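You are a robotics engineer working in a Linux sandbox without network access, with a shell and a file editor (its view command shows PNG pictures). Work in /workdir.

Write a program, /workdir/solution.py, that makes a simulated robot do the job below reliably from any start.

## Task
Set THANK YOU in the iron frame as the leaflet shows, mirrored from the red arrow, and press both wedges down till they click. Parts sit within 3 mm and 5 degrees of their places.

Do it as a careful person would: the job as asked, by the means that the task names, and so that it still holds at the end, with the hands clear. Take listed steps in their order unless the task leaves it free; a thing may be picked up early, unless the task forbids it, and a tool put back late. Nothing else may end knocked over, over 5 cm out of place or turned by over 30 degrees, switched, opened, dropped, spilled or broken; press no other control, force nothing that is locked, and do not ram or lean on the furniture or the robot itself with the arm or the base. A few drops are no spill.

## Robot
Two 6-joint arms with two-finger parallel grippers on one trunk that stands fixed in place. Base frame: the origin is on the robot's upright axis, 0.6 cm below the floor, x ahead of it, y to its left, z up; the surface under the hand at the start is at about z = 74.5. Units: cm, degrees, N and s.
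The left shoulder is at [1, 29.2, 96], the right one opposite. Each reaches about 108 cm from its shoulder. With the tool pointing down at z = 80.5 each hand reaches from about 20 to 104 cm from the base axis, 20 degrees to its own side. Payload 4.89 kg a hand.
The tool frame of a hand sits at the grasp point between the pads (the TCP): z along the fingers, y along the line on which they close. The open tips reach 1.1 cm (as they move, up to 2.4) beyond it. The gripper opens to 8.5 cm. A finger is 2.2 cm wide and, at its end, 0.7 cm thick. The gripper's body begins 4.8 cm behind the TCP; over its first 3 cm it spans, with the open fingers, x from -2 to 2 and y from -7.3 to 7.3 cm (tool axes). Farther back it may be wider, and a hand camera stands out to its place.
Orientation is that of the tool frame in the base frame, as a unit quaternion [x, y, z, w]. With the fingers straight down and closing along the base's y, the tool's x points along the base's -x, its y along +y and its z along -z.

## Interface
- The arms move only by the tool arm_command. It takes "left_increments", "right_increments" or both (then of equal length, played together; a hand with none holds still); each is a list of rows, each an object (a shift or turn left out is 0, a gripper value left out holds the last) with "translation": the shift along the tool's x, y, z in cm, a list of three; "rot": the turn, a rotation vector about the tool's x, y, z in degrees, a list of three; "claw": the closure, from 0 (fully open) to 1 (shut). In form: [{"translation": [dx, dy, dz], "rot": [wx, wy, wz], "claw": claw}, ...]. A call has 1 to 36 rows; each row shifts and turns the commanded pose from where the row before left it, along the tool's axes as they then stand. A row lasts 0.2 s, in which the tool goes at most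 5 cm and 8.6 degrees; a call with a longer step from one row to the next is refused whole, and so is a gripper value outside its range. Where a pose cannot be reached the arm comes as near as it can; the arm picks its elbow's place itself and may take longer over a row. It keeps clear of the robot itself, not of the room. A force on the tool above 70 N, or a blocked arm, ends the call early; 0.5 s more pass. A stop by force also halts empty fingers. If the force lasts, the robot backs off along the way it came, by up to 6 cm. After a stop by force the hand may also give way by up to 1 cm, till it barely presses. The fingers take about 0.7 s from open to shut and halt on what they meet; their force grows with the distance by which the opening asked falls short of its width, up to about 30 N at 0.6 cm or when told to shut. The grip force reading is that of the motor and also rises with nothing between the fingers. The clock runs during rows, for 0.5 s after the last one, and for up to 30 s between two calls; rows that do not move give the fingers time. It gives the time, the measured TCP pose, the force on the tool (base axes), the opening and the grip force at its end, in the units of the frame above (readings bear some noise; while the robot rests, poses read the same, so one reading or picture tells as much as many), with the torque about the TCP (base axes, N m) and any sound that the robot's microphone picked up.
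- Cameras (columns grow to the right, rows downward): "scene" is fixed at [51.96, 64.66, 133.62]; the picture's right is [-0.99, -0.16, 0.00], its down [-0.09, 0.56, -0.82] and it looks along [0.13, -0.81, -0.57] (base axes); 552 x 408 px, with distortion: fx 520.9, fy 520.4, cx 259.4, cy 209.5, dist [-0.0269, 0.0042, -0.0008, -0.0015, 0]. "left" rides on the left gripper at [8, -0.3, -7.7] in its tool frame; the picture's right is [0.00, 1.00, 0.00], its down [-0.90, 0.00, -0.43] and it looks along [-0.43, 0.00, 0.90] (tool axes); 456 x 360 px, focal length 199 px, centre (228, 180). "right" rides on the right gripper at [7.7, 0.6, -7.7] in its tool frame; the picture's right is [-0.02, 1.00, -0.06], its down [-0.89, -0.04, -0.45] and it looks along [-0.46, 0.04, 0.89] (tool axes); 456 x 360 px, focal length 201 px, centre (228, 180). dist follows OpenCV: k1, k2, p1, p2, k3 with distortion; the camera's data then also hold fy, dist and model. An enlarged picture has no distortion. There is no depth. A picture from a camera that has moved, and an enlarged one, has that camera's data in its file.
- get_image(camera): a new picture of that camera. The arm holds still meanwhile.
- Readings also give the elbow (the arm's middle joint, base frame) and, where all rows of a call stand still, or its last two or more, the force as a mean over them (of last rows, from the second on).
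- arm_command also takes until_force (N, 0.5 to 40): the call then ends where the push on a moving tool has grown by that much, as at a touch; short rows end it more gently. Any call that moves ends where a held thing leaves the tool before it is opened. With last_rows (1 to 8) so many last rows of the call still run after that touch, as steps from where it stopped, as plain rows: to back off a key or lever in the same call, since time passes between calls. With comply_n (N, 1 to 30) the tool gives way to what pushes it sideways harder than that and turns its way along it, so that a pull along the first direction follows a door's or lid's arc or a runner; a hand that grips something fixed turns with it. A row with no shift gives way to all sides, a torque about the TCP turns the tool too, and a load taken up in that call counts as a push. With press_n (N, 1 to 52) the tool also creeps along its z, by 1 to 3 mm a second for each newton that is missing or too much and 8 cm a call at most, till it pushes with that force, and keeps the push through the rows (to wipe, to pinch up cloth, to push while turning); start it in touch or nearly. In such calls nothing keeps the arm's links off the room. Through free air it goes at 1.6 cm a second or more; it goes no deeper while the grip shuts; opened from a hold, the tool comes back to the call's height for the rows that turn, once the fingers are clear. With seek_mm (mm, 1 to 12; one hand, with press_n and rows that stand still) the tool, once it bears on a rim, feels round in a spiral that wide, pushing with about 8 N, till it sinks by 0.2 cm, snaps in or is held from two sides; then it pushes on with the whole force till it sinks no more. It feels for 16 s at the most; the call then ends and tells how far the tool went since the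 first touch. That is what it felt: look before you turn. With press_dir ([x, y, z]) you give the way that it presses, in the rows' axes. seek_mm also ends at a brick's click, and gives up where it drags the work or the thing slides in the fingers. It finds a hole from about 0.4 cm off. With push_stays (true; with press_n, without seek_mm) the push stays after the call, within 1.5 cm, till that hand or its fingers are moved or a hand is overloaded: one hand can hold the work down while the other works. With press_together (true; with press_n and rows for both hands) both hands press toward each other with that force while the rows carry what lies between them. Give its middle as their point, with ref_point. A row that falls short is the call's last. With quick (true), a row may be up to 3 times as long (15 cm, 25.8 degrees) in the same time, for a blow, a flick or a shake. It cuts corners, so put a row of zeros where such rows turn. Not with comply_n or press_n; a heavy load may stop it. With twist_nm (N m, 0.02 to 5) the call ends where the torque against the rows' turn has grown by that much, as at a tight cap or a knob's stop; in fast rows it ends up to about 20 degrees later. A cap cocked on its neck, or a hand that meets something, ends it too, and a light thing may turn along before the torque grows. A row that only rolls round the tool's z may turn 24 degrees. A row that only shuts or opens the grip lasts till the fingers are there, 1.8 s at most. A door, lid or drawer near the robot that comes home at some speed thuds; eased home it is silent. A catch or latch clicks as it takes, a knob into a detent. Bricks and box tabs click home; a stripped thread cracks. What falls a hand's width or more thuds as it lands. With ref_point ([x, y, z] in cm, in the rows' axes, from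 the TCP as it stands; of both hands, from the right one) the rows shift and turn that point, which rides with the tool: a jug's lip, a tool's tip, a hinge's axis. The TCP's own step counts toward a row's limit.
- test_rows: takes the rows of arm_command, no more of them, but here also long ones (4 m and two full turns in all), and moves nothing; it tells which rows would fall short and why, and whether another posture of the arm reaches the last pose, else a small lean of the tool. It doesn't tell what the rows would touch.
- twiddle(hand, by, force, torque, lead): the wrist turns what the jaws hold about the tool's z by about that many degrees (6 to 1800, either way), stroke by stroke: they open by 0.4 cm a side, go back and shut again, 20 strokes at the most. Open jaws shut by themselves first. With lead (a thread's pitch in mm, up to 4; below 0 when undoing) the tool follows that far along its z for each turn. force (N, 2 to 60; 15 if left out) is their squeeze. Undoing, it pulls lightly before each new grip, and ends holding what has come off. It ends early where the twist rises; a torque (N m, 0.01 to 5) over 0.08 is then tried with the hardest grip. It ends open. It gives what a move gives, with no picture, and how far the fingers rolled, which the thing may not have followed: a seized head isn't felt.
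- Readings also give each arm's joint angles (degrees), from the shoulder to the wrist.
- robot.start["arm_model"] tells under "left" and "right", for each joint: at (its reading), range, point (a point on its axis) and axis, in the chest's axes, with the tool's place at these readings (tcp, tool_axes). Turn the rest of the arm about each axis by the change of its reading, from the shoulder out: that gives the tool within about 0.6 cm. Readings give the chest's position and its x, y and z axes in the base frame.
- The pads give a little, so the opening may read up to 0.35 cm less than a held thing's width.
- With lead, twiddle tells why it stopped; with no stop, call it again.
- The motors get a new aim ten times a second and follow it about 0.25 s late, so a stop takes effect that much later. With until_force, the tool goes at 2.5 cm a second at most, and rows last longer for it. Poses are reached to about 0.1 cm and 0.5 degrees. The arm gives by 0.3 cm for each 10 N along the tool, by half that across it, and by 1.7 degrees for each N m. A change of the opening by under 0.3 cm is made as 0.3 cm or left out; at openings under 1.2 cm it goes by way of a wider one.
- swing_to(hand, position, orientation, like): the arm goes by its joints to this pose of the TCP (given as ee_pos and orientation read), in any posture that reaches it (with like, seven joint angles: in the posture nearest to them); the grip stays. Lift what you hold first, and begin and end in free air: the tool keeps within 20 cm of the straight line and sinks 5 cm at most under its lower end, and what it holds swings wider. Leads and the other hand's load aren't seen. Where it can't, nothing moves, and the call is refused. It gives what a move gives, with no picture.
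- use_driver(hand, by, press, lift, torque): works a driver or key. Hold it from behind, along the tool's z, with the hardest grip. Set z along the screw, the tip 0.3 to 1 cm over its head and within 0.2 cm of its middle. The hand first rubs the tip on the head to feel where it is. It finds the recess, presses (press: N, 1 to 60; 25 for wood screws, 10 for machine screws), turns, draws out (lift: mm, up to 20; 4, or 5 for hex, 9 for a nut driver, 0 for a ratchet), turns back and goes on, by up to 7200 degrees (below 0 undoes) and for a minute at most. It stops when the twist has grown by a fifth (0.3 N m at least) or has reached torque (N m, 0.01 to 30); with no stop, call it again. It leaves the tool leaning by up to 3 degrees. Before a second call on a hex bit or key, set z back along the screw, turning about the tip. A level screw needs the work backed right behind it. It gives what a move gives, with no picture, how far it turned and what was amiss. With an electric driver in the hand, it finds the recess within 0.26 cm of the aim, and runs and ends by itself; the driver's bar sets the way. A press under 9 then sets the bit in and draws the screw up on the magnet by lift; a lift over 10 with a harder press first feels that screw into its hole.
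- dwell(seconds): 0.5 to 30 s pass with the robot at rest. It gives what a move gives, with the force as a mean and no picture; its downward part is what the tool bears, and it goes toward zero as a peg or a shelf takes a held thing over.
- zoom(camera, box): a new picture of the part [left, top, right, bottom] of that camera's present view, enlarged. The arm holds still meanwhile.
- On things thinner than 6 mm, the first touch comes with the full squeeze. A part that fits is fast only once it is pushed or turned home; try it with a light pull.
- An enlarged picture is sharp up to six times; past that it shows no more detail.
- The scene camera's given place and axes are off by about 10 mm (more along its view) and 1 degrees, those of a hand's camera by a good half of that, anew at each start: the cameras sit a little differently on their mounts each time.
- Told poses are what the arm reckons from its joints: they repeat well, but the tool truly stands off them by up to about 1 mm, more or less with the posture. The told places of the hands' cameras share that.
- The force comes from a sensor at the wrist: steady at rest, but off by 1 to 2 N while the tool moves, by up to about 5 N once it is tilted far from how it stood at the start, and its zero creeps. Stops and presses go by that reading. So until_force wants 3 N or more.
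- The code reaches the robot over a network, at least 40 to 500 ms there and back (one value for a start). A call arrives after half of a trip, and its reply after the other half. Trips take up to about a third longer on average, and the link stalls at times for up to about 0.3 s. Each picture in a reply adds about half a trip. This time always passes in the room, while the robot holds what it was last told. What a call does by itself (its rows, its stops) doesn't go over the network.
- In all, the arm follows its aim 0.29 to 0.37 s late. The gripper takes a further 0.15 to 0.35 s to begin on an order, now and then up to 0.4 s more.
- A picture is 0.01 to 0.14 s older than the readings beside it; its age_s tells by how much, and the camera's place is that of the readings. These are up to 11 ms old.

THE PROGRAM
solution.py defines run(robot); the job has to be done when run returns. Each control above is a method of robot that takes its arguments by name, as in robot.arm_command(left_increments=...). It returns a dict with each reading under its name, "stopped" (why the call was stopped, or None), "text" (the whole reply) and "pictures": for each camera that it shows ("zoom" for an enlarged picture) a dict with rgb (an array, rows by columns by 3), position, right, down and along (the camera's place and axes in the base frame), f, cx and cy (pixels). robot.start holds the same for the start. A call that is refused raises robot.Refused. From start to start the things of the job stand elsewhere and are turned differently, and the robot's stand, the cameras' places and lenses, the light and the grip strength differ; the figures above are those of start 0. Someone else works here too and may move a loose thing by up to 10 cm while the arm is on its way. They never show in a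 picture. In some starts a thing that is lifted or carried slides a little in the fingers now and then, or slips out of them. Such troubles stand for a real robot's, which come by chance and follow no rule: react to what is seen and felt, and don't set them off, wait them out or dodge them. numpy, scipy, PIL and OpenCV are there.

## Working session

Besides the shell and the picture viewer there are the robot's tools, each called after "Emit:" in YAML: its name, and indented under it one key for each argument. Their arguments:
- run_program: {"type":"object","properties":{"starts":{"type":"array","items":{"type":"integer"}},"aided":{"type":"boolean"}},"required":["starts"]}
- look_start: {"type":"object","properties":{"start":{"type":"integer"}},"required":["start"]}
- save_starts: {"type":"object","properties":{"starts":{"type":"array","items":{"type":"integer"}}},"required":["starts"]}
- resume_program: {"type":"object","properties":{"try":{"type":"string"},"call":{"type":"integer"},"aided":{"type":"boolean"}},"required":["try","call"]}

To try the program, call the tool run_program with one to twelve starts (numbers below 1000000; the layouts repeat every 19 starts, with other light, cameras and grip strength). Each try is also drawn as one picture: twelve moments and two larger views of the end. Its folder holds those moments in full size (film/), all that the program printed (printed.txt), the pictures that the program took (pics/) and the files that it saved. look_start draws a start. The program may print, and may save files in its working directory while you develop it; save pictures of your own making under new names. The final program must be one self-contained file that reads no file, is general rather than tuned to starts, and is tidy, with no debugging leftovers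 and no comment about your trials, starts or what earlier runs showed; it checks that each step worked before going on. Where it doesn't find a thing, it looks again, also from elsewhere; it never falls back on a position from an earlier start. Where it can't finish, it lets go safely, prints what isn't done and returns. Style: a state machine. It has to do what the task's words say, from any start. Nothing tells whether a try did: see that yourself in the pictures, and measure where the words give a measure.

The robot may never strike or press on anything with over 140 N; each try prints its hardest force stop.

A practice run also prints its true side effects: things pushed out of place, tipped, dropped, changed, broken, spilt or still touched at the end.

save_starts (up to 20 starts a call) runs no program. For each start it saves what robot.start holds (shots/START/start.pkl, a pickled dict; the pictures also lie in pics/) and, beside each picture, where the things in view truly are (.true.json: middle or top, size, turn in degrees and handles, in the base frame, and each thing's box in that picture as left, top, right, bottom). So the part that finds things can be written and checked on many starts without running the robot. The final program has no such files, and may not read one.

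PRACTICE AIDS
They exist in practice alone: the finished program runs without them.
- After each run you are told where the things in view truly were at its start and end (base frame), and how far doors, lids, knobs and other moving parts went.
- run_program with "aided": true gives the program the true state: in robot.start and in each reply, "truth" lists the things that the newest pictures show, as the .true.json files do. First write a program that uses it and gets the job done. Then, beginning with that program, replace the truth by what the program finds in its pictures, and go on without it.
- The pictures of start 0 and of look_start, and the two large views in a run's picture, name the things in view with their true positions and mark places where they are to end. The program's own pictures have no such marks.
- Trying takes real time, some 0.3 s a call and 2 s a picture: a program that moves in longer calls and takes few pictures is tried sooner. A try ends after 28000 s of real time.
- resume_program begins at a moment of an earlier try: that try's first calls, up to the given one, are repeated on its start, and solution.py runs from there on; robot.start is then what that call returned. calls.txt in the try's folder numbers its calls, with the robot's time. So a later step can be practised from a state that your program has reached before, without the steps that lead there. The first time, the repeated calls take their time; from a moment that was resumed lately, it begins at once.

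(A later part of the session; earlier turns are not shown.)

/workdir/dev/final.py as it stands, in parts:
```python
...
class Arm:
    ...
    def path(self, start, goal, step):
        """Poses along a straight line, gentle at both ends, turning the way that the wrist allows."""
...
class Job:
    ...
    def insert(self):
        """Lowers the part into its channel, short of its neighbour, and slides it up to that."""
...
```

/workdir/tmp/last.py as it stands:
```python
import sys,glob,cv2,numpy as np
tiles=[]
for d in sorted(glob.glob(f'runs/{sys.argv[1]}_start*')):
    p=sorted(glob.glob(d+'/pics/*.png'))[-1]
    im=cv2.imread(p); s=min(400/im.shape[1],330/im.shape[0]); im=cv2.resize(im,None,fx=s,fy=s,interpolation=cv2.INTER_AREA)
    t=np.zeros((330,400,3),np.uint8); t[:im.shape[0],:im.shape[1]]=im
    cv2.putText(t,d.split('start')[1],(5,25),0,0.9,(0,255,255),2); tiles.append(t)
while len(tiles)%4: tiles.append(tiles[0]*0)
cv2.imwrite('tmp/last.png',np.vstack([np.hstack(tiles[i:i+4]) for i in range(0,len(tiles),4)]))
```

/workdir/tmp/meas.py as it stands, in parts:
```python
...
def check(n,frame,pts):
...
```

Emit:
run_program:
  starts: [67,68,69,70,71,72,73,74,75]

```text
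start 67: the program ran to its end; ended at 789 s after 375 calls; force stops 0; side effects: none; picture: runs/038_start67/film.png
truly, at the start (base frame, cm): letter t block middle [51.9, 8.4, 75.1], turned 178.0 degrees; letter h block middle [66.1, 41.1, 75.9], turned -40.0 degrees; letter a block middle [50.9, 15.7, 75.5], turned -9.0 degrees; letter n block middle [65.8, 33.5, 75.9], turned 93.0 degrees; letter k block middle [57.1, -8.5, 75.9], turned 107.0 degrees; letter y block middle [56.2, 3.9, 75.9], turned -40.0 degrees; letter o block middle [83.8, -12.3, 75.9], turned 51.0 degrees; letter u block middle [61.1, 47.4, 75.9], turned -165.0 degrees; sprig block middle [54.6, 38.4, 75.9], turned 6.0 degrees; brass wedge middle [78.9, 2.5, 75.8], turned 158.0 degrees; brass wedge middle [76.7, -14.7, 75.8], turned 93.0 degrees; letter l block middle [74.1, 32.3, 76.0], turned -80.0 degrees; iron type frame middle [67.9, 15.4, 75.5], turned -85.0 degrees; green project board middle [67.4, 15.3, 74.3], turned -85.0 degrees; letter e block middle [69.5, -0.8, 75.9], turned -87.0 degrees; greeting leaflet middle [95.4, 20.2, 87.2], turned -85.0 degrees
truly, at the end (base frame, cm): letter t block middle [71.3, 8.8, 76.4], turned -85.0 degrees; letter h block middle [71.1, 11.3, 76.4], turned -85.0 degrees; letter a block middle [70.7, 14.2, 76.4], turned -84.0 degrees; letter n block middle [70.4, 17.4, 76.4], turned 95.0 degrees; letter k block middle [70.1, 20.4, 76.4], turned -85.0 degrees; letter y block middle [65.9, 8.3, 76.4], turned -85.0 degrees; letter o block middle [65.6, 11.3, 76.4], turned -85.0 degrees; letter u block middle [65.3, 14.3, 76.4], turned -85.0 degrees; sprig block middle [64.9, 18.4, 76.4], turned -85.0 degrees; brass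 wedge middle [69.9, 22.6, 76.3], turned 95.0 degrees; brass wedge middle [64.6, 22.1, 76.3], turned -85.0 degrees
Setback in bring: stopped in row 4 (left hand): the held thing left the tool; the commanded pose is now the measured one
THANK YOU is set, and both wedges have clicked.

start 68: the program ran to its end; ended at 1009 s after 461 calls; force stops 0; side effects: none; picture: runs/038_start68/film.png
truly, at the start (base frame, cm): letter t block middle [61.0, 10.8, 75.2], turned 110.0 degrees; letter h block middle [75.8, -24.4, 75.2], turned -47.0 degrees; letter a block middle [64.1, 22.6, 75.2], turned 101.0 degrees; letter n block middle [74.0, 30.0, 75.2], turned 99.0 degrees; letter k block middle [83.9, 7.9, 75.2], turned 156.0 degrees; letter y block middle [61.6, -3.6, 75.2], turned -172.0 degrees; letter o block middle [85.6, -27.5, 75.2], turned -82.0 degrees; letter u block middle [85.1, 17.8, 75.2], turned 89.0 degrees; sprig block middle [65.4, 35.7, 75.2], turned -155.0 degrees; brass wedge middle [85.2, -15.3, 75.1], turned -34.0 degrees; brass wedge middle [65.1, -20.0, 75.1], turned 58.0 degrees; letter e block middle [74.8, -11.4, 75.1], turned -88.0 degrees; iron type frame middle [73.6, 4.6, 74.8], turned -86.0 degrees; letter l block middle [79.9, 21.2, 75.3], turned -81.0 degrees; green project board middle [73.2, 4.6, 73.7], turned -86.0 degrees
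truly, at the end (base frame, cm): letter t block middle [76.9, -2.1, 75.7], turned -86.0 degrees; letter h block middle [76.6, 0.5, 75.7], turned -86.0 degrees; letter a block middle [76.4, 3.5, 75.7], turned -85.0 degrees; letter n block middle [76.2, 6.7, 75.7], turned 94.0 degrees; letter k block middle [76.0, 9.7, 75.7], turned -86.0 degrees; letter y block middle [71.4, -2.4, 75.7], turned -86.0 degrees; letter o block middle [71.2, 0.6, 75.7], turned -86.0 degrees; letter u block middle [71.0, 3.7, 75.7], turned -86.0 degrees; sprig block middle [70.7, 7.9, 75.7], turned -86.0 degrees; brass wedge middle [70.4, 11.6, 75.6], turned 94.0 degrees; brass wedge middle [75.9, 12.0, 75.6], turned -86.0 degrees; beech feed block middle [61.1, 78.3, 75.7], turned -55.0 degrees
Setback in pick: stopped in row 6 (right hand): the held thing left the tool; the commanded pose is now the measured one
Setback in bring: stopped in row 6 (left hand): the held thing left the tool; the commanded pose is now the measured one
THANK YOU is set, and both wedges have clicked.

start 69: the program ran to its end; ended at 834 s after 416 calls; force stops 0; side effects: none; picture: runs/038_start69/film.png
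truly, at the start (base frame, cm): letter t block middle [58.3, 3.8, 75.7], turned -16.0 degrees; letter h block middle [75.7, -1.5, 75.7], turned 4.0 degrees; letter a block middle [81.4, 6.8, 75.7], turned 63.0 degrees; letter n block middle [53.2, -49.1, 75.7], turned -156.0 degrees; letter k block middle [57.9, -5.1, 75.7], turned -157.0 degrees; letter y block middle [52.9, -42.3, 75.7], turned -135.0 degrees; letter o block middle [70.3, -58.9, 75.0], turned -179.0 degrees; letter u block middle [82.8, -16.4, 75.6], turned 136.0 degrees; sprig block middle [50.3, -20.0, 75.6], turned -74.0 degrees; brass wedge middle [80.7, -34.0, 74.7], turned -9.0 degrees; brass wedge middle [78.8, -26.6, 75.6], turned 9.0 degrees; letter e block middle [62.9, -35.0, 75.9], turned -106.0 degrees; letter l block middle [78.1, -6.7, 75.9], turned -99.0 degrees; iron type frame middle [66.7, -19.9, 75.4], turned -104.0 degrees; green project board middle [66.3, -19.8, 74.2], turned -104.0 degrees; greeting leaflet middle [95.2, -27.1, 87.1], turned -104.0 degrees
truly, at the end (base frame, cm): letter t block middle [68.2, -26.9, 76.2], turned -104.0 degrees; letter h block middle [68.8, -24.4, 76.2], turned -104.0 degrees; letter a block middle [69.6, -21.7, 76.2], turned -104.0 degrees; letter n block middle [70.2, -18.6, 76.2], turned 77.0 degrees; letter k block middle [70.9, -15.8, 76.2], turned -104.0 degrees; letter y block middle [63.2, -25.5, 76.2], turned -104.0 degrees; letter o block middle [63.9, -22.8, 76.2], turned 76.0 degrees; letter u block middle [64.6, -19.8, 76.2], turned -104.0 degrees; sprig block middle [65.5, -15.9, 76.2], turned -104.0 degrees; brass wedge middle [66.3, -12.4, 76.1], turned -104.0 degrees; brass wedge middle [71.5, -13.6, 76.1], turned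 -104.0 degrees
Setback in pick: stopped in row 6 (right hand): the held thing left the tool; the commanded pose is now the measured one
THANK YOU is set, and both wedges have clicked.

start 70: the program ran to its end; ended at 768 s after 413 calls; force stops 0; side effects: none; picture: runs/038_start70/film.png
truly, at the start (base frame, cm): letter t block middle [48.3, -8.9, 75.2], turned -115.0 degrees; letter h block middle [72.5, -6.3, 75.2], turned -45.0 degrees; letter a block middle [65.7, 42.7, 75.2], turned -164.0 degrees; letter n block middle [58.1, 28.6, 75.2], turned -159.0 degrees; letter k block middle [74.4, 16.7, 74.9], turned 63.0 degrees; letter y block middle [57.8, 48.0, 75.2], turned 56.0 degrees; letter o block middle [75.4, 4.7, 74.9], turned 58.0 degrees; letter u block middle [71.2, 31.0, 75.2], turned 142.0 degrees; sprig block middle [42.6, 28.3, 75.2], turned -101.0 degrees; brass wedge middle [52.3, -16.4, 75.1], turned 164.0 degrees; brass wedge middle [58.0, -8.0, 75.1], turned -142.0 degrees; letter e block middle [60.0, -3.0, 75.2], turned -88.0 degrees; letter l block middle [65.4, 30.2, 75.1], turned -81.0 degrees; iron type frame middle [58.8, 13.3, 74.8], turned -86.0 degrees; green project board middle [58.3, 13.2, 73.6], turned -86.0 degrees
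truly, at the end (base frame, cm): letter t block middle [62.7, 5.5, 75.8], turned -85.0 degrees; letter h block middle [62.4, 8.3, 75.8], turned 95.0 degrees; letter a block middle [62.2, 11.4, 75.8], turned -85.0 degrees; letter n block middle [61.8, 14.8, 75.8], turned 95.0 degrees; letter k block middle [61.6, 18.0, 75.8], turned -85.0 degrees; letter y block middle [56.9, 5.1, 75.8], turned -85.0 degrees; letter o block middle [56.6, 8.3, 75.8], turned -85.0 degrees; letter u block middle [56.3, 11.6, 75.8], turned -85.0 degrees; sprig block middle [55.8, 16.1, 75.8], turned -85.0 degrees; brass wedge middle [55.5, 20.0, 75.6], turned 95.0 degrees; brass wedge middle [61.3, 20.5, 75.6], turned 94.0 degrees; beech feed block middle [51.7, 86.4, 75.9], turned -79.0 degrees
Setback in check_seat: the T does not seem to sit in its place
THANK YOU is set, and both wedges have clicked.

start 71: the program ran to its end; ended at 805 s after 376 calls; force stops 0; side effects: none; picture: runs/038_start71/film.png
truly, at the start (base frame, cm): letter t block middle [86.0, 0.5, 76.4], turned -157.0 degrees; letter h block middle [88.7, -16.9, 76.4], turned 48.0 degrees; letter a block middle [80.1, -31.6, 76.3], turned -41.0 degrees; letter n block middle [93.2, -23.9, 76.4], turned 151.0 degrees; letter k block middle [56.4, 32.0, 76.4], turned 129.0 degrees; letter y block middle [66.9, -14.4, 76.4], turned -13.0 degrees; letter o block middle [62.5, 14.3, 76.4], turned -160.0 degrees; letter u block middle [54.0, 13.5, 76.1], turned 59.0 degrees; sprig block middle [61.3, 3.8, 76.4], turned 104.0 degrees; brass wedge middle [71.4, -20.3, 76.3], turned 153.0 degrees; brass wedge middle [74.1, -34.7, 75.6], turned 85.0 degrees; letter l block middle [77.7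, 19.3, 76.3], turned -71.0 degrees; iron type frame middle [73.8, 2.3, 76.1], turned -76.0 degrees; green project board middle [73.3, 2.2, 74.8], turned -76.0 degrees; letter e block middle [77.4, -12.8, 76.4], turned -78.0 degrees
truly, at the end (base frame, cm): letter t block middle [78.5, -4.3, 77.0], turned -76.0 degrees; letter h block middle [77.7, -1.6, 77.0], turned -76.0 degrees; letter a block middle [77.0, 1.6, 77.0], turned -76.0 degrees; letter n block middle [76.2, 5.0, 77.0], turned 104.0 degrees; letter k block middle [75.4, 8.2, 77.0], turned -76.0 degrees; letter y block middle [72.7, -5.6, 77.0], turned -76.0 degrees; letter o block middle [71.8, -2.4, 77.0], turned 104.0 degrees; letter u block middle [71.0, 0.9, 77.0], turned -77.0 degrees; sprig block middle [70.1, 5.3, 77.0], turned -77.0 degrees; brass wedge middle [69.1, 9.2, 76.9], turned 104.0 degrees; brass wedge middle [74.8, 10.6, 76.9], turned -76.0 degrees
THANK YOU is set, and both wedges have clicked.

start 72: the program ran to its end; ended at 764 s after 396 calls; force stops 0; side effects: none; picture: runs/038_start72/film.png
truly, at the start (base frame, cm): letter t block middle [46.3, -8.7, 75.3], turned -134.0 degrees; letter h block middle [43.9, 29.8, 75.3], turned 111.0 degrees; letter a block middle [74.5, -25.1, 75.3], turned 68.0 degrees; letter n block middle [72.4, 15.9, 75.6], turned 65.0 degrees; letter k block middle [45.5, 16.2, 75.5], turned -124.0 degrees; letter y block middle [75.6, 27.2, 74.8], turned 108.0 degrees; letter o block middle [71.3, -4.9, 75.6], turned -99.0 degrees; letter u block middle [48.0, 21.4, 75.6], turned 157.0 degrees; sprig block middle [47.8, 37.1, 75.6], turned -139.0 degrees; brass wedge middle [53.0, -17.1, 75.5], turned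 -9.0 degrees; brass wedge middle [77.0, -12.5, 75.1], turned -52.0 degrees; letter e block middle [61.6, -6.5, 75.6], turned -89.0 degrees; letter l block middle [67.4, 24.9, 75.6], turned -82.0 degrees; iron type frame middle [60.8, 9.1, 75.2], turned -87.0 degrees; green project board middle [60.3, 9.0, 74.0], turned -87.0 degrees; greeting leaflet middle [90.1, 10.5, 86.9], turned -87.0 degrees
truly, at the end (base frame, cm): letter t block middle [64.0, 2.1, 76.1], turned -87.0 degrees; letter h block middle [63.8, 4.8, 76.1], turned -87.0 degrees; letter a block middle [63.7, 7.8, 76.1], turned -87.0 degrees; letter n block middle [63.5, 11.0, 76.1], turned -87.0 degrees; letter k block middle [63.3, 14.1, 76.1], turned -87.0 degrees; letter y block middle [58.4, 2.0, 76.1], turned -87.0 degrees; letter o block middle [58.3, 5.0, 76.1], turned -87.0 degrees; letter u block middle [58.1, 8.2, 76.1], turned -87.0 degrees; sprig block middle [57.9, 12.4, 76.1], turned -87.0 degrees; brass wedge middle [63.2, 16.5, 76.0], turned -88.0 degrees; brass wedge middle [57.7, 16.2, 76.0], turned -89.0 degrees
Setback in pick: the T does not lie as it did
THANK YOU is set, and both wedges have clicked.

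start 73: the program ran to its end; ended at 743 s after 398 calls; force stops 0; side effects: none; picture: runs/038_start73/film.png
truly, at the start (base frame, cm): letter t block middle [93.7, -12.1, 76.2], turned 59.0 degrees; letter h block middle [84.9, 46.6, 76.6], turned 137.0 degrees; letter a block middle [62.6, -6.3, 76.5], turned 140.0 degrees; letter n block middle [58.7, 42.6, 76.4], turned -50.0 degrees; letter k block middle [79.3, -20.2, 76.3], turned -146.0 degrees; letter y block middle [59.2, 32.7, 76.3], turned 156.0 degrees; letter o block middle [87.2, 13.6, 76.6], turned 120.0 degrees; letter u block middle [76.9, 51.7, 76.4], turned -54.0 degrees; sprig block middle [64.2, 18.8, 76.6], turned -166.0 degrees; brass wedge middle [86.5, 19.2, 76.5], turned 89.0 degrees; brass wedge middle [86.4, -5.3, 76.5], turned 145.0 degrees; iron type frame middle [76.3, 15.8, 76.2], turned -86.0 degrees; green project board middle [75.8, 15.8, 75.0], turned -86.0 degrees
truly, at the end (base frame, cm): letter t block middle [79.5, 8.9, 77.1], turned -86.0 degrees; letter h block middle [79.4, 11.6, 77.1], turned 94.0 degrees; letter a block middle [79.1, 14.7, 77.1], turned -86.0 degrees; letter n block middle [78.9, 18.0, 77.1], turned -86.0 degrees; letter k block middle [78.8, 21.0, 77.1], turned -86.0 degrees; letter y block middle [73.9, 8.7, 77.1], turned -86.0 degrees; letter o block middle [73.8, 11.7, 77.1], turned 94.0 degrees; letter u block middle [73.5, 14.9, 77.1], turned -86.0 degrees; sprig block middle [73.3, 19.2, 77.1], turned -86.0 degrees; brass wedge middle [78.6, 23.3, 77.0], turned 94.0 degrees; brass wedge middle [73.0, 23.0, 77.0], turned 93.0 degrees
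Setback in set_down: stopped in row 11 (right hand): the held thing left the tool; the commanded pose is now the measured one
THANK YOU is set, and both wedges have clicked.

start 74: the program ran to its end; ended at 778 s after 403 calls; force stops 0; side effects: none; picture: runs/038_start74/film.png
truly, at the start (base frame, cm): letter t block middle [67.0, -43.7, 76.7], turned -49.0 degrees; letter h block middle [58.8, -24.7, 76.7], turned -21.0 degrees; letter a block middle [56.8, -18.6, 76.7], turned 19.0 degrees; letter n block middle [72.8, 20.7, 75.9], turned 114.0 degrees; letter k block middle [83.4, -6.3, 76.7], turned -140.0 degrees; letter y block middle [73.5, -38.2, 76.7], turned -81.0 degrees; letter o block middle [84.6, 0.4, 76.7], turned -68.0 degrees; letter u block middle [81.4, 10.5, 76.7], turned -43.0 degrees; sprig block middle [62.4, 16.2, 76.7], turned -159.0 degrees; brass wedge middle [80.1, -41.3, 76.6], turned 4.0 degrees; brass wedge middle [52.8, -46.0, 76.6], turned 84.0 degrees; letter e block middle [68.0, -31.5, 76.6], turned -100.0 degrees; letter l block middle [79.9, -1.7, 76.6], turned -93.0 degrees; iron type frame middle [70.1, -16.0, 76.3], turned -98.0 degrees; green project board middle [69.6, -16.0, 75.1], turned -98.0 degrees
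truly, at the end (base frame, cm): letter t block middle [72.1, -23.9, 77.2], turned -97.0 degrees; letter h block middle [72.6, -21.1, 77.2], turned -97.0 degrees; letter a block middle [72.9, -17.9, 77.2], turned -97.0 degrees; letter n block middle [73.4, -14.5, 77.2], turned 82.0 degrees; letter k block middle [73.9, -11.3, 77.2], turned -97.0 degrees; letter y block middle [66.3, -23.0, 77.2], turned -98.0 degrees; letter o block middle [66.7, -19.8, 77.2], turned -97.0 degrees; letter u block middle [67.2, -16.5, 77.2], turned -97.0 degrees; sprig block middle [67.8, -12.0, 77.2], turned -98.0 degrees; brass wedge middle [68.3, -8.0, 77.1], turned -97.0 degrees; brass wedge middle [74.2, -8.8, 77.1], turned -99.0 degrees
Setback in pick: the N does not lie as it did
THANK YOU is set, and both wedges have clicked.

start 75: the program ran to its end; ended at 729 s after 403 calls; force stops 0; side effects: none; picture: runs/038_start75/film.png
truly, at the start (base frame, cm): letter t block middle [53.7, -37.6, 75.7], turned 111.0 degrees; letter h block middle [91.3, -5.3, 75.4], turned 12.0 degrees; letter a block middle [52.0, -45.3, 75.7], turned 103.0 degrees; letter n block middle [77.7, -58.4, 75.7], turned -95.0 degrees; letter k block middle [63.4, -1.3, 75.7], turned -47.0 degrees; letter y block middle [74.5, 8.7, 75.7], turned -99.0 degrees; letter o block middle [63.9, -46.7, 75.7], turned 7.0 degrees; letter u block middle [59.3, -53.7, 75.7], turned -51.0 degrees; sprig block middle [60.1, -14.3, 75.7], turned -54.0 degrees; brass wedge middle [85.9, -22.1, 75.6], turned -29.0 degrees; brass wedge middle [80.5, -40.8, 75.6], turned -105.0 degrees; letter l block middle [82.5, -9.9, 75.6], turned -97.0 degrees; iron type frame middle [71.4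, -24.3, 75.3], turned -102.0 degrees; green project board middle [71.0, -24.2, 74.1], turned -102.0 degrees; letter e block middle [68.0, -40.4, 75.6], turned -104.0 degrees
truly, at the end (base frame, cm): letter t block middle [72.1, -32.0, 76.2], turned -103.0 degrees; letter h block middle [72.6, -29.5, 76.2], turned -103.0 degrees; letter a block middle [73.3, -26.5, 76.2], turned -103.0 degrees; letter n block middle [74.1, -23.3, 76.2], turned -103.0 degrees; letter k block middle [74.7, -20.3, 76.2], turned -103.0 degrees; letter y block middle [66.6, -30.7, 76.2], turned -103.0 degrees; letter o block middle [67.3, -27.7, 76.2], turned -103.0 degrees; letter u block middle [68.0, -24.6, 76.2], turned -103.0 degrees; sprig block middle [68.9, -20.5, 76.2], turned -103.0 degrees; brass wedge middle [69.8, -16.7, 76.1], turned -105.0 degrees; brass wedge middle [75.2, -17.9, 76.1], turned 77.0 degrees
Setback in check_seat: the T does not seem to sit in its place
THANK YOU is set, and both wedges have clicked.
```

```bash
cd /workdir && diff solution.py dev/versions/v037.py && echo same && ls runs | tail -12 && python3 tmp/last.py 038 && cat tmp/meas.py
```

```text
same
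037_start50
037_start61
037_start62
038_start67
038_start68
038_start69
038_start70
038_start71
038_start72
038_start73
038_start74
038_start75
import sys,numpy as np
sys.path.insert(0,'/workdir/dev'); import final as S
def check(n,frame,pts):
    pts=np.array(pts).reshape(-1,2); best=None
    slots=np.array([(s.x,s.y) for s in S.SLOTS])
    a=np.radians(frame[2]); R=np.array([[np.cos(a),-np.sin(a)],[np.sin(a),np.cos(a)]])
    loc=(pts-frame[:2])@R
    if loc[9,1]<0: loc[[9,10]]=loc[[10,9]]
    k=(loc*slots).sum()/(slots**2).sum()
    e=loc-k*slots
    print(n,'scale %.3f'%k,'worst mm %.1f'%(10*np.linalg.norm(e,axis=1).max()),'mean shift',np.round(10*e.mean(0),1),'worst w/o shift %.1f'%(10*np.linalg.norm(e-e.mean(0),axis=1).max()))
if __name__=='__main__':
    check(39,(76.2,7.8,-76.5),[80.7,1.3,80.2,4.0,79.4,7.1,78.6,10.4,77.9,13.4,75.1,0.1,74.5,3.2,73.7,6.4,72.6,10.6,77.3,15.8,71.7,14.5])
    check(40,(65.7,-2.4,-96),[67.9,-9.8,68.1,-7.1,68.4,-4.0,68.8,-0.8,69.1,2.3,62.3,-9.1,62.6,-6.1,62.9,-2.9,63.3,1.3,63.7,5.1,69.3,4.6])
    check(41,(61.0,13.1,-84),[64.3,6.8,64.0,9.2,63.8,12.1,63.5,15.1,63.2,18.0,59.1,6.4,58.9,9.2,58.5,12.2,58.2,16.1,57.8,19.6,63.0,20.1])
    check(42,(66.2,4.9,-93),[68.5,-2.1,68.6,0.4,68.8,3.3,69.0,6.4,69.1,9.3,63.2,-1.6,63.4,1.2,63.6,4.2,63.8,8.2,69.3,11.5,64.0,11.9])
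    check(43,(51.5,-39.8,-121),[50.3,-47.0,51.6,-44.8,53.2,-42.3,54.8,-39.6,56.3,-37.1,45.8,-44.2,47.3,-41.7,48.9,-39.0,51.0,-35.5,52.8,-32.4,57.4,-35.1])
    check(44,(72.0,9.0,-78),[76.4,2.6,75.8,5.2,75.1,8.2,74.5,11.4,73.8,14.5,70.8,1.5,70.1,4.5,69.4,7.7,68.5,11.9,73.3,16.8,67.8,15.7])
    check(45,(69.4,4.0,-90),[72.4,-3.5,72.4,-0.8,72.4,2.4,72.4,5.8,72.4,9.0,66.5,-3.4,66.6,-0.2,66.6,3.1,66.6,7.6,66.5,11.6,72.4,11.6])
    check(46,(73.9,-1.1,-104),[74.9,-8.6,75.5,-6.0,76.3,-3.1,77.0,0.1,77.8,3.0,69.5,-7.1,70.3,-4.2,71.1,-1.1,72.1,2.9,78.4,5.3,73.0,6.6])
    check(47,(62.4,10.2,-88),[65.3,3.6,65.2,6.1,65.1,9.0,65.0,12.0,64.8,15.0,60.1,3.5,59.9,6.3,59.9,9.3,59.7,13.3,64.7,17.1,59.5,16.9])
    check(48,(67.9,15.4,-85),[71.3,8.8,71.0,11.3,70.8,14.2,70.5,17.4,70.2,20.3,65.9,8.4,65.7,11.3,65.3,14.4,64.9,18.5,70.0,22.6,64.6,22.2])
```

View /workdir/runs/038_start70/film.png

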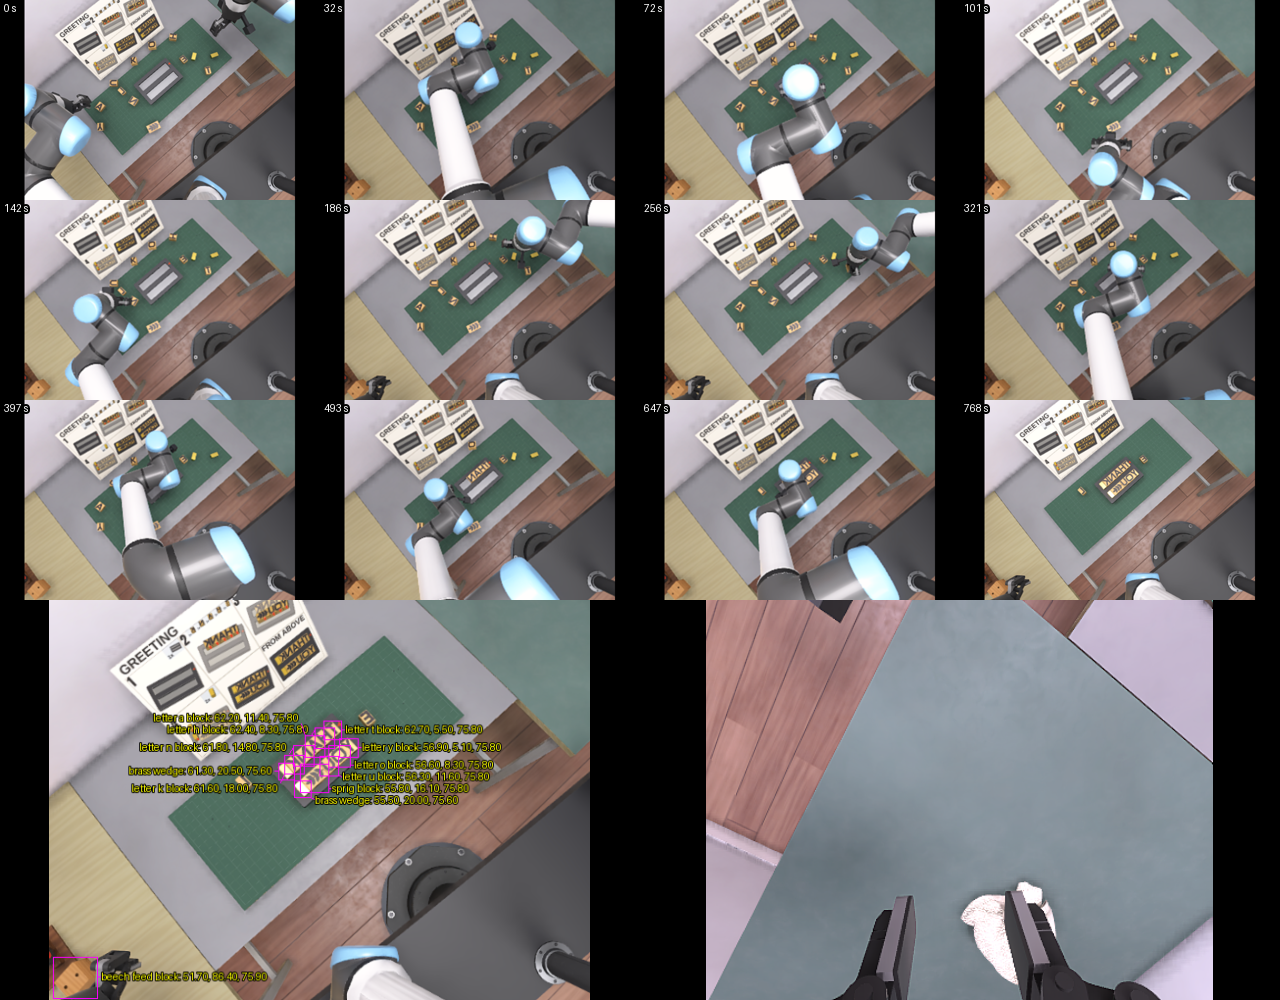

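View /workdir/tmp/last.png

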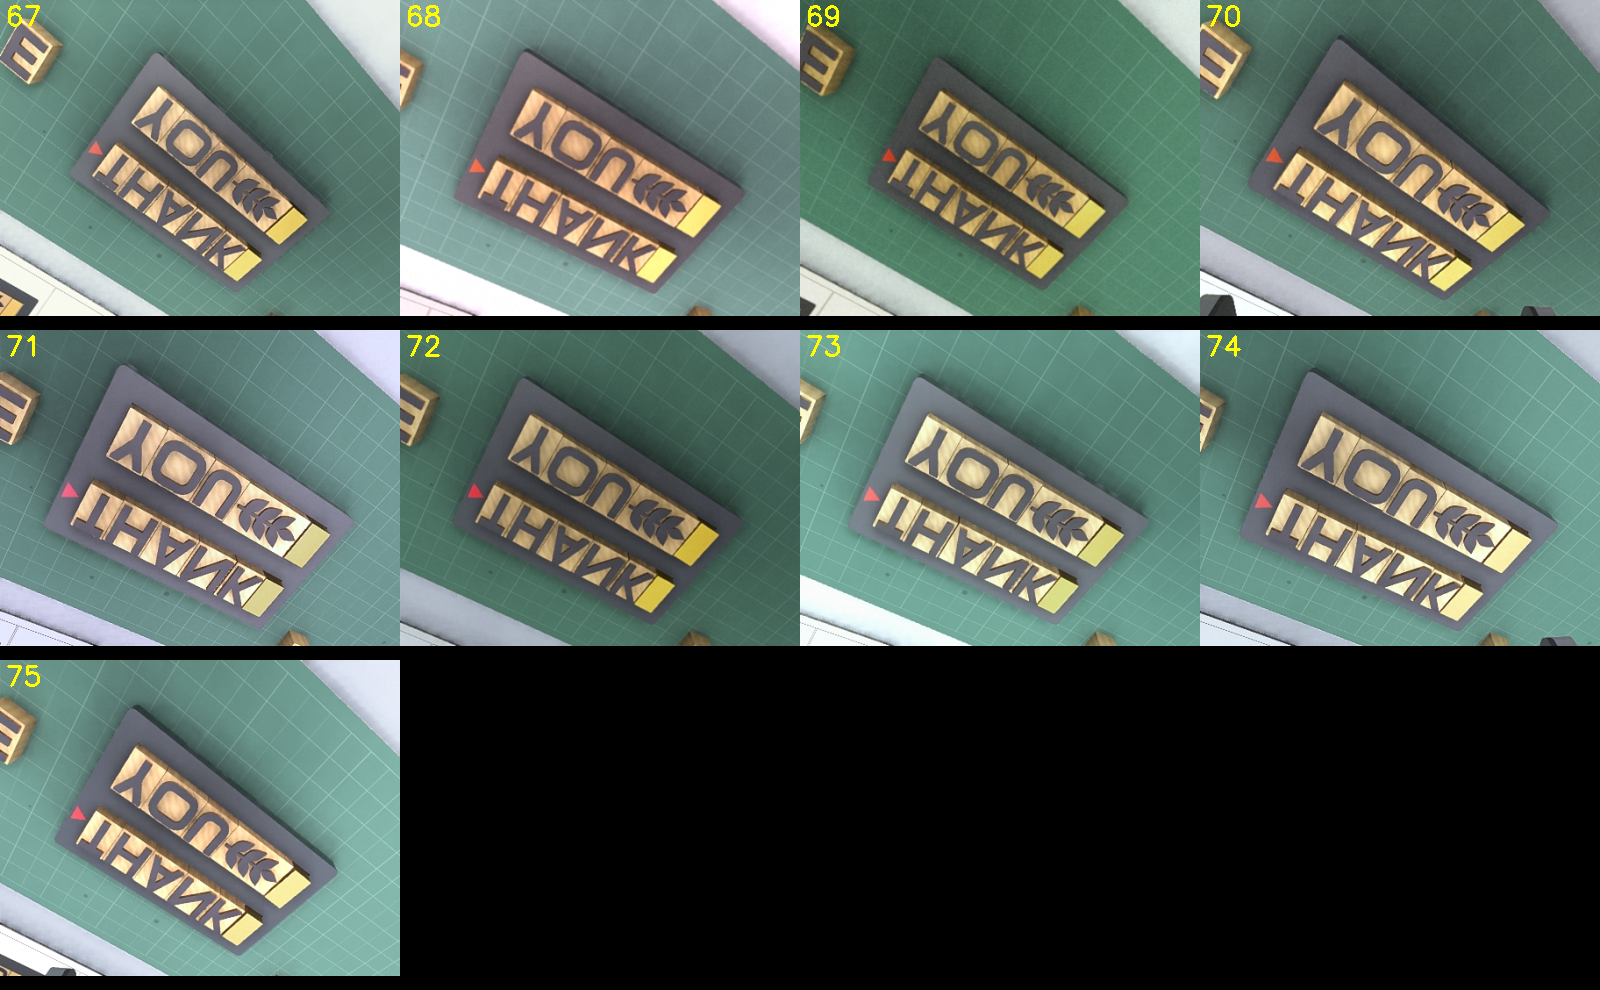

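```bash
cd /workdir && cat > tmp/m38.py <<'E'
import sys; sys.path.insert(0,'/workdir/tmp')
from meas import check
check(67,(67.9,15.4,-85),[71.3,8.8,71.1,11.3,70.7,14.2,70.4,17.4,70.1,20.4,65.9,8.3,65.6,11.3,65.3,14.3,64.9,18.4,69.9,22.6,64.6,22.1])
check(68,(73.6,4.6,-86),[76.9,-2.1,76.6,0.5,76.4,3.5,76.2,6.7,76.0,9.7,71.4,-2.4,71.2,0.6,71.0,3.7,70.7,7.9,70.4,11.6,75.9,12.0])
check(69,(66.7,-19.9,-104),[68.2,-26.9,68.8,-24.4,69.6,-21.7,70.2,-18.6,70.9,-15.8,63.2,-25.5,63.9,-22.8,64.6,-19.8,65.5,-15.9,66.3,-12.4,71.5,-13.6])
check(70,(58.8,13.3,-85.5),[62.7,5.5,62.4,8.3,62.2,11.4,61.8,14.8,61.6,18.0,56.9,5.1,56.6,8.3,56.3,11.6,55.8,16.1,55.5,20.0,61.3,20.5])
check(71,(73.8,2.3,-76),[78.5,-4.3,77.7,-1.6,77.0,1.6,76.2,5.0,75.4,8.2,72.7,-5.6,71.8,-2.4,71.0,0.9,70.1,5.3,69.1,9.2,74.8,10.6])
check(72,(60.8,9.1,-87),[64.0,2.1,63.8,4.8,63.7,7.8,63.5,11.0,63.3,14.1,58.4,2.0,58.3,5.0,58.1,8.2,57.9,12.4,63.2,16.5,57.7,16.2])
check(73,(76.3,15.8,-86),[79.5,8.9,79.4,11.6,79.1,14.7,78.9,18.0,78.8,21.0,73.9,8.7,73.8,11.7,73.5,14.9,73.3,19.2,78.6,23.3,73.0,23.0])
check(74,(70.1,-16.0,-97.5),[72.1,-23.9,72.6,-21.1,72.9,-17.9,73.4,-14.5,73.9,-11.3,66.3,-23.0,66.7,-19.8,67.2,-16.5,67.8,-12.0,68.3,-8.0,74.2,-8.8])
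check(75,(71.4,-24.3,-102.5),[72.1,-32.0,72.6,-29.5,73.3,-26.5,74.1,-23.3,74.7,-20.3,66.6,-30.7,67.3,-27.7,68.0,-24.6,68.9,-20.5,69.8,-16.7,75.2,-17.9])
E
python3 tmp/m38.py; cat runs/038_start70/printed.txt; ls runs/038_start70; grep -n -i -c click runs/038_start*/calls.txt
```

```text
67 scale 0.980 worst mm 2.2 mean shift [1.2 0.2] worst w/o shift 1.3
68 scale 0.994 worst mm 0.9 mean shift [-0.1  0.4] worst w/o shift 0.7
69 scale 0.962 worst mm 6.9 mean shift [-2.6  5.2] worst w/o shift 1.2
70 scale 1.060 worst mm 8.4 mean shift [7.3 2.6] worst w/o shift 1.3
71 scale 1.079 worst mm 1.3 mean shift [-0.1 -0.1] worst w/o shift 1.2
72 scale 1.008 worst mm 1.8 mean shift [0.9 0.3] worst w/o shift 0.9
73 scale 1.016 worst mm 1.2 mean shift [-0.2 -0.2] worst w/o shift 0.9
74 scale 1.073 worst mm 2.5 mean shift [1.  1.3] worst w/o shift 0.9
75 scale 1.012 worst mm 6.4 mean shift [ 3.4 -4.5] worst w/o shift 1.1
Setback in check_seat: the T does not seem to sit in its place
THANK YOU is set, and both wedges have clicked.
calls.txt
film
film.png
pics
printed.txt
solution.py
runs/038_start67/calls.txt:0
runs/038_start68/calls.txt:0
runs/038_start69/calls.txt:0
runs/038_start70/calls.txt:0
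runs/038_start71/calls.txt:0
runs/038_start72/calls.txt:0
runs/038_start73/calls.txt:0
runs/038_start74/calls.txt:0
runs/038_start75/calls.txt:0
```

```bash
cd /workdir && sed -n 1,140p runs/038_start70/calls.txt | cut -c1-220; ls runs/038_start70/pics | head -80; cat tmp/seq.py
```

```text
1 2.5 s arm_command
2 4.2 s arm_command
3 4.2 s zoom
4 7.0 s arm_command
5 7.1 s zoom
6 11.9 s arm_command
7 15.4 s arm_command
8 15.5 s zoom
9 17.7 s arm_command
10 17.8 s zoom
11 20.1 s arm_command
12 20.1 s zoom
13 24.0 s arm_command
14 24.1 s zoom
15 27.9 s arm_command
16 28.0 s zoom
17 31.9 s arm_command
18 32.0 s zoom
19 36.0 s arm_command
20 40.4 s arm_command
21 40.5 s zoom
22 42.8 s arm_command
23 42.9 s zoom
24 45.1 s arm_command
25 45.2 s zoom
26 49.0 s arm_command
27 49.1 s zoom
28 53.0 s arm_command
29 53.0 s zoom
30 56.9 s arm_command
31 57.0 s zoom
32 61.5 s arm_command
33 61.6 s zoom
34 64.7 s arm_command
35 64.8 s zoom
36 68.3 s arm_command
37 71.6 s arm_command
38 71.7 s zoom
39 74.9 s arm_command
40 75.0 s zoom
41 78.1 s arm_command
42 78.2 s zoom
43 80.9 s arm_command
44 81.0 s zoom
45 84.1 s arm_command
46 84.2 s zoom
47 87.3 s arm_command
48 87.4 s zoom
49 90.5 s arm_command
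50 90.6 s zoom
51 93.7 s arm_command
52 93.8 s zoom
53 100.8 s arm_command
54 100.9 s zoom
55 104.8 s arm_command
56 104.9 s zoom
57 112.2 s arm_command
58 112.3 s zoom
59 116.3 s arm_command
60 116.3 s zoom
61 122.1 s arm_command
62 122.2 s zoom
63 126.2 s arm_command
64 126.2 s zoom
65 132.1 s arm_command
66 132.2 s zoom
67 136.2 s arm_command
68 136.2 s zoom
69 142.0 s arm_command
70 142.1 s zoom
71 146.0 s arm_command
72 146.1 s zoom
73 151.9 s arm_command
74 152.0 s zoom
75 155.9 s arm_command
76 156.0 s zoom
77 162.4 s arm_command
78 166.1 s arm_command
79 166.2 s zoom
80 170.1 s arm_command
81 170.2 s zoom
82 176.0 s arm_command
83 176.1 s zoom
84 180.0 s arm_command
85 180.1 s zoom
86 185.8 s arm_command
87 185.9 s zoom
88 189.9 s arm_command
89 189.9 s zoom
90 195.6 s arm_command
91 195.7 s zoom
92 199.6 s arm_command
93 199.7 s zoom
94 205.6 s arm_command
95 205.7 s zoom
96 209.8 s arm_command
97 209.9 s zoom
98 215.8 s arm_command
99 215.9 s zoom
100 219.8 s arm_command
101 219.9 s zoom
102 227.7 s arm_command
103 231.4 s arm_command
104 231.5 s zoom
105 235.4 s arm_command
106 235.5 s zoom
107 242.6 s arm_command
108 243.7 s arm_command
109 247.6 s arm_command
110 247.7 s zoom
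111 249.2 s arm_command
112 252.1 s arm_command
113 254.2 s arm_command
114 256.0 s arm_command
115 258.1 s arm_command
116 258.2 s zoom
117 258.4 s zoom
118 259.7 s arm_command
119 261.2 s arm_command
120 261.3 s zoom
121 262.5 s arm_command
122 263.5 s arm_command
123 264.6 s arm_command
124 265.7 s arm_command
125 266.8 s arm_command
126 268.7 s arm_command
127 270.4 s arm_command
128 288.3 s arm_command
129 289.4 s arm_command
130 289.4 s zoom
131 291.8 s arm_command
132 293.2 s arm_command
133 294.5 s arm_command
134 295.8 s arm_command
135 297.5 s arm_command
136 298.5 s arm_command
137 298.6 s zoom
138 299.8 s arm_command
139 304.3 s arm_command
140 307.6 s arm_command
000_left.json
000_left.png
000_right.json
000_right.png
000_scene.json
000_scene.png
003_zoom.json
003_zoom.png
006_zoom.json
006_zoom.png
010_zoom.json
010_zoom.png
012_zoom.json
012_zoom.png
014_zoom.json
014_zoom.png
017_zoom.json
017_zoom.png
019_zoom.json
019_zoom.png
022_zoom.json
022_zoom.png
026_zoom.json
026_zoom.png
028_zoom.json
028_zoom.png
030_zoom.json
030_zoom.png
033_zoom.json
033_zoom.png
035_zoom.json
035_zoom.png
038_zoom.json
038_zoom.png
040_zoom.json
040_zoom.png
043_zoom.json
043_zoom.png
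047_zoom.json
047_zoom.png
049_zoom.json
049_zoom.png
052_zoom.json
052_zoom.png
054_zoom.json
054_zoom.png
057_zoom.json
057_zoom.png
059_zoom.json
059_zoom.png
062_zoom.json
062_zoom.png
064_zoom.json
064_zoom.png
067_zoom.json
067_zoom.png
069_zoom.json
069_zoom.png
072_zoom.json
072_zoom.png
074_zoom.json
074_zoom.png
077_zoom.json
077_zoom.png
079_zoom.json
079_zoom.png
082_zoom.json
082_zoom.png
084_zoom.json
084_zoom.png
087_zoom.json
087_zoom.png
089_zoom.json
089_zoom.png
092_zoom.json
092_zoom.png
094_zoom.json
094_zoom.png
098_zoom.json
098_zoom.png
import json,glob,cv2,sys,numpy as np
d='runs/'+sys.argv[1]; a,b=map(int,sys.argv[2:4])
calls=[l.split() for l in open(d+'/calls.txt')]
zs=[int(c[0]) for c in calls if c[3]=='zoom']
tiles=[]
for n,p in zip(zs,sorted(glob.glob(d+'/pics/*_zoom.png'))):
    if a<=n<=b:
        im=cv2.imread(p); s=min(200/im.shape[1],160/im.shape[0]); im=cv2.resize(im,None,fx=s,fy=s,interpolation=cv2.INTER_AREA)
        t=np.zeros((160,200,3),np.uint8); t[:im.shape[0],:im.shape[1]]=im
        cv2.putText(t,str(n),(3,16),0,0.55,(0,255,255),2); tiles.append(t)
while len(tiles)%8: tiles.append(tiles[0]*0)
cv2.imwrite(sys.argv[4],np.vstack([np.hstack(tiles[i:i+8]) for i in range(0,len(tiles),8)]))
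```

```bash
cd /workdir && grep -n "^class \|^def \|    def " solution.py
```

```text
27:def length(vectors):
31:def unit(vectors):
35:def wrapped(angle):
39:def bearing(vector):
43:def shift(vector):
49:def turn(x=0.0, y=0.0, z=0.0):
56:def turn_vector(pose):
60:def placed(pose, position):
65:def carry(pose, points):
69:def tilt(pose):
73:def at_height(points, z):
77:class Box(namedtuple("Box", "pose half")):
78:    def corners(self):
81:    def bottom(self):
84:    def top(self):
87:    def grown(self, margin):
90:    def distance(self, points):
95:    def plan_distance(self, points):
122:def mirrored(half, flip=(-1, 1)):
126:def half_turned(half):
160:def sample_edges(segments, spacing, margin):
174:def sides(ring):
179:def part_shape(kind):
199:def frame_edges():
207:class Thing:
210:    def __init__(self, kind, pose, scale, quality=0.0):
214:    def position(self):
217:    def moved(self, pose, scale=None):
220:    def world(self, points):
223:    def seen_edges(self, edges, view):
233:def fill(image, polygons, value):
237:def hull(pixels):
241:class Part(Thing):
245:    def shape(self):
248:    def box(self):
252:    def twins(self):
256:    def slope(self):
262:    def levelled(self):
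265:    def angle_to(self, pose):
268:    def paint(self, view, relief=True):
282:    def outline(self, view):
295:class Frame(Thing):
298:    def box(self):
302:    def paint(self, view):
311:    def outline(self, view):
323:    def seat(self, slot):
331:def leaflet_slots():
352:class View:
355:    def __init__(self, rgb, pose, f, centre, white, seen=None):
360:    def project(self, points):
364:    def density(self, points):
368:    def at_level(self, pixels, z):
373:    def without(self, bodies):
380:    def facing(self, plane, half, density):
395:    def pick(image, pixels, interpolation=cv2.INTER_NEAREST):
400:    def layers(self):
410:    def find_edges(self, points, normals, rises, reach):
433:    def visible_outline(self, thing):
454:def fit(thing, views, reaches, freedom, axes=np.eye(3)):
488:def match_frame(view, centre, reach, yaws, scales):
496:    def contrast(image, high, low):
513:def fit_frame_afresh(view, guess):
521:def turned_to_arrow(view, frame):
530:def iron_colour(view, frame):
537:def solve_hand_eye(sightings, scale_known):
542:    def unpack(x):
546:    def misses(x):
571:def mosaic(views, plane, half, density):
580:def find_board(views, frame):
597:def find_leaflet(views, board):
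601:    def card(distance, yaw, lean):
605:    def shared_print(place):
623:def grounds(board, frame, point, angles):
644:def resting(kind, scale, face):
649:def resting_guesses(kinds, faces, planes, scale):
656:def match_parts(views, point, guesses):
677:def widened(image, pixels):
681:def mismatch(part, view):
696:def distinct(parts, angle):
705:def fit_resting(part, views, reaches):
715:class Spots:
723:    def __init__(self, views, area, board, frame):
742:    def lacks(self, part):
747:    def middles(self):
754:class Scene:
757:    def __init__(self):
763:    def others(self, part=None):
768:    def missing(self):
772:    def forget(self, part):
775:    def is_seated(self, part, slot, proud=0.0):
782:    def isolated(self, view, part, others):
795:    def rate(self, guess, views, others, reaches=FAR_REACHES):
800:    def confirm(self, known, views):
806:    def recognise(self, views, point, guesses):
828:class Setback(Exception):
832:class OutOfReach(Setback):
836:def hand_pose(position, yaw, pitch=0.0):
841:def tip_reach(gap):
846:def finger_bodies(gap):
850:    def section(half_width, near, far, z):
860:class Arm:
863:    def __init__(self, robot, side):
885:    def read(self, reply):
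892:    def position(self):
895:    def heading(self, point):
901:    def posture(self, tools):
917:    def resting_bulk(self):
922:    def failures_near(self, tools):
927:    def path(self, start, goal, step):
929:        def split(pose):
945:    def command(self, poses, claw=None, **options):
969:    def move(self, *goals, step=4.5, gap=None):
987:    def settle(self, goal):
995:    def feel(self, way, force, step=0.15):
1001:    def seek(self, force):
1006:    def push(self, force):
1011:    def open_to(self, gap):
1015:    def told_pose(picture):
1021:    def within_reach(self, tool):
1027:    def vantage(self, target, distance, yaw, pitch):
1033:    def look(self, box):
1071:def all_grasps(kind, scale):
1085:def hand_spheres(gap, play):
1097:def carry_all(poses, points):
1101:class Bench(Scene):
1104:    def __init__(self, arms):
1108:    def carried(self, part):
1113:    def obstacles(self, arm, part=None, with_frame=True):
1120:    def clearance(arm, tools, spheres, obstacles):
1134:    def route(self, arm, goal, load=None):
1142:        def detour(rise, retreat):
1155:    def drop_heights(self, tools, width):
1160:    def grasp_costs(self, part, pose, grasps, in_frame=False, margin=0.08):
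1186:    def into_brink(self, points):
1189:    def free_spots(self, part):
1206:    def stops(self, part, faces, grasps):
1215:    def plan(self, part, slot):
1245:    def next_move(self, parts, slot):
1247:        def nearness(other, thing):
1262:    def plan_by_edges(self, part):
1270:    def plan_set_down(self, plan):
1281:def only(plan):
1297:def patch(pose, half_x, half_y):
1301:class Job:
1304:    def __init__(self, robot):
1316:    def run(self):
1327:    def exhausted(self, what, most):
1333:    def held(self):
1336:    def travel(self, goal, gap=None):
1342:    def use(self, arm):
1350:    def arm_for(self, point):
1355:    def look_from(self, area, distance, yaw, pitch, aside=0.0):
1369:    def views_of(self, area, distance, pitch, spread=35.0):
1377:    def track_frame(self, views, search=True):
1381:        def fitted(guess):
1395:    def measure_grasp(self, view):
1415:    def identify(self, point):
1435:    def take_stock(self, views, area):
1455:    def over_board(self, point):
1460:    def seat(self):
1465:    def over_seat(self):
1468:    def has_clicked(self, slot):
1472:    def let_go(self, play):
1478:    def get_clear(self):
1490:    def find_frame(self):
1508:    def calibrate(self):
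1527:    def survey(self):
1544:    def choose(self):
1570:    def search(self):
1585:    def pick(self):
1610:    def set_down(self):
1628:    def bring(self):
1642:    def insert(self):
1648:        def entry():
1651:        def height():
1654:        def measure_channel():
1684:    def check_seat(self):
1695:    def press(self):
1705:        def over_wedge(rise):
1726:    def inspect(self):
1730:        def sits(slot, views):
1752:    def recover(self):
1769:    def look_round(self):
1782:    def unload(self):
1790:    def finish(self):
1804:def run(robot):
```

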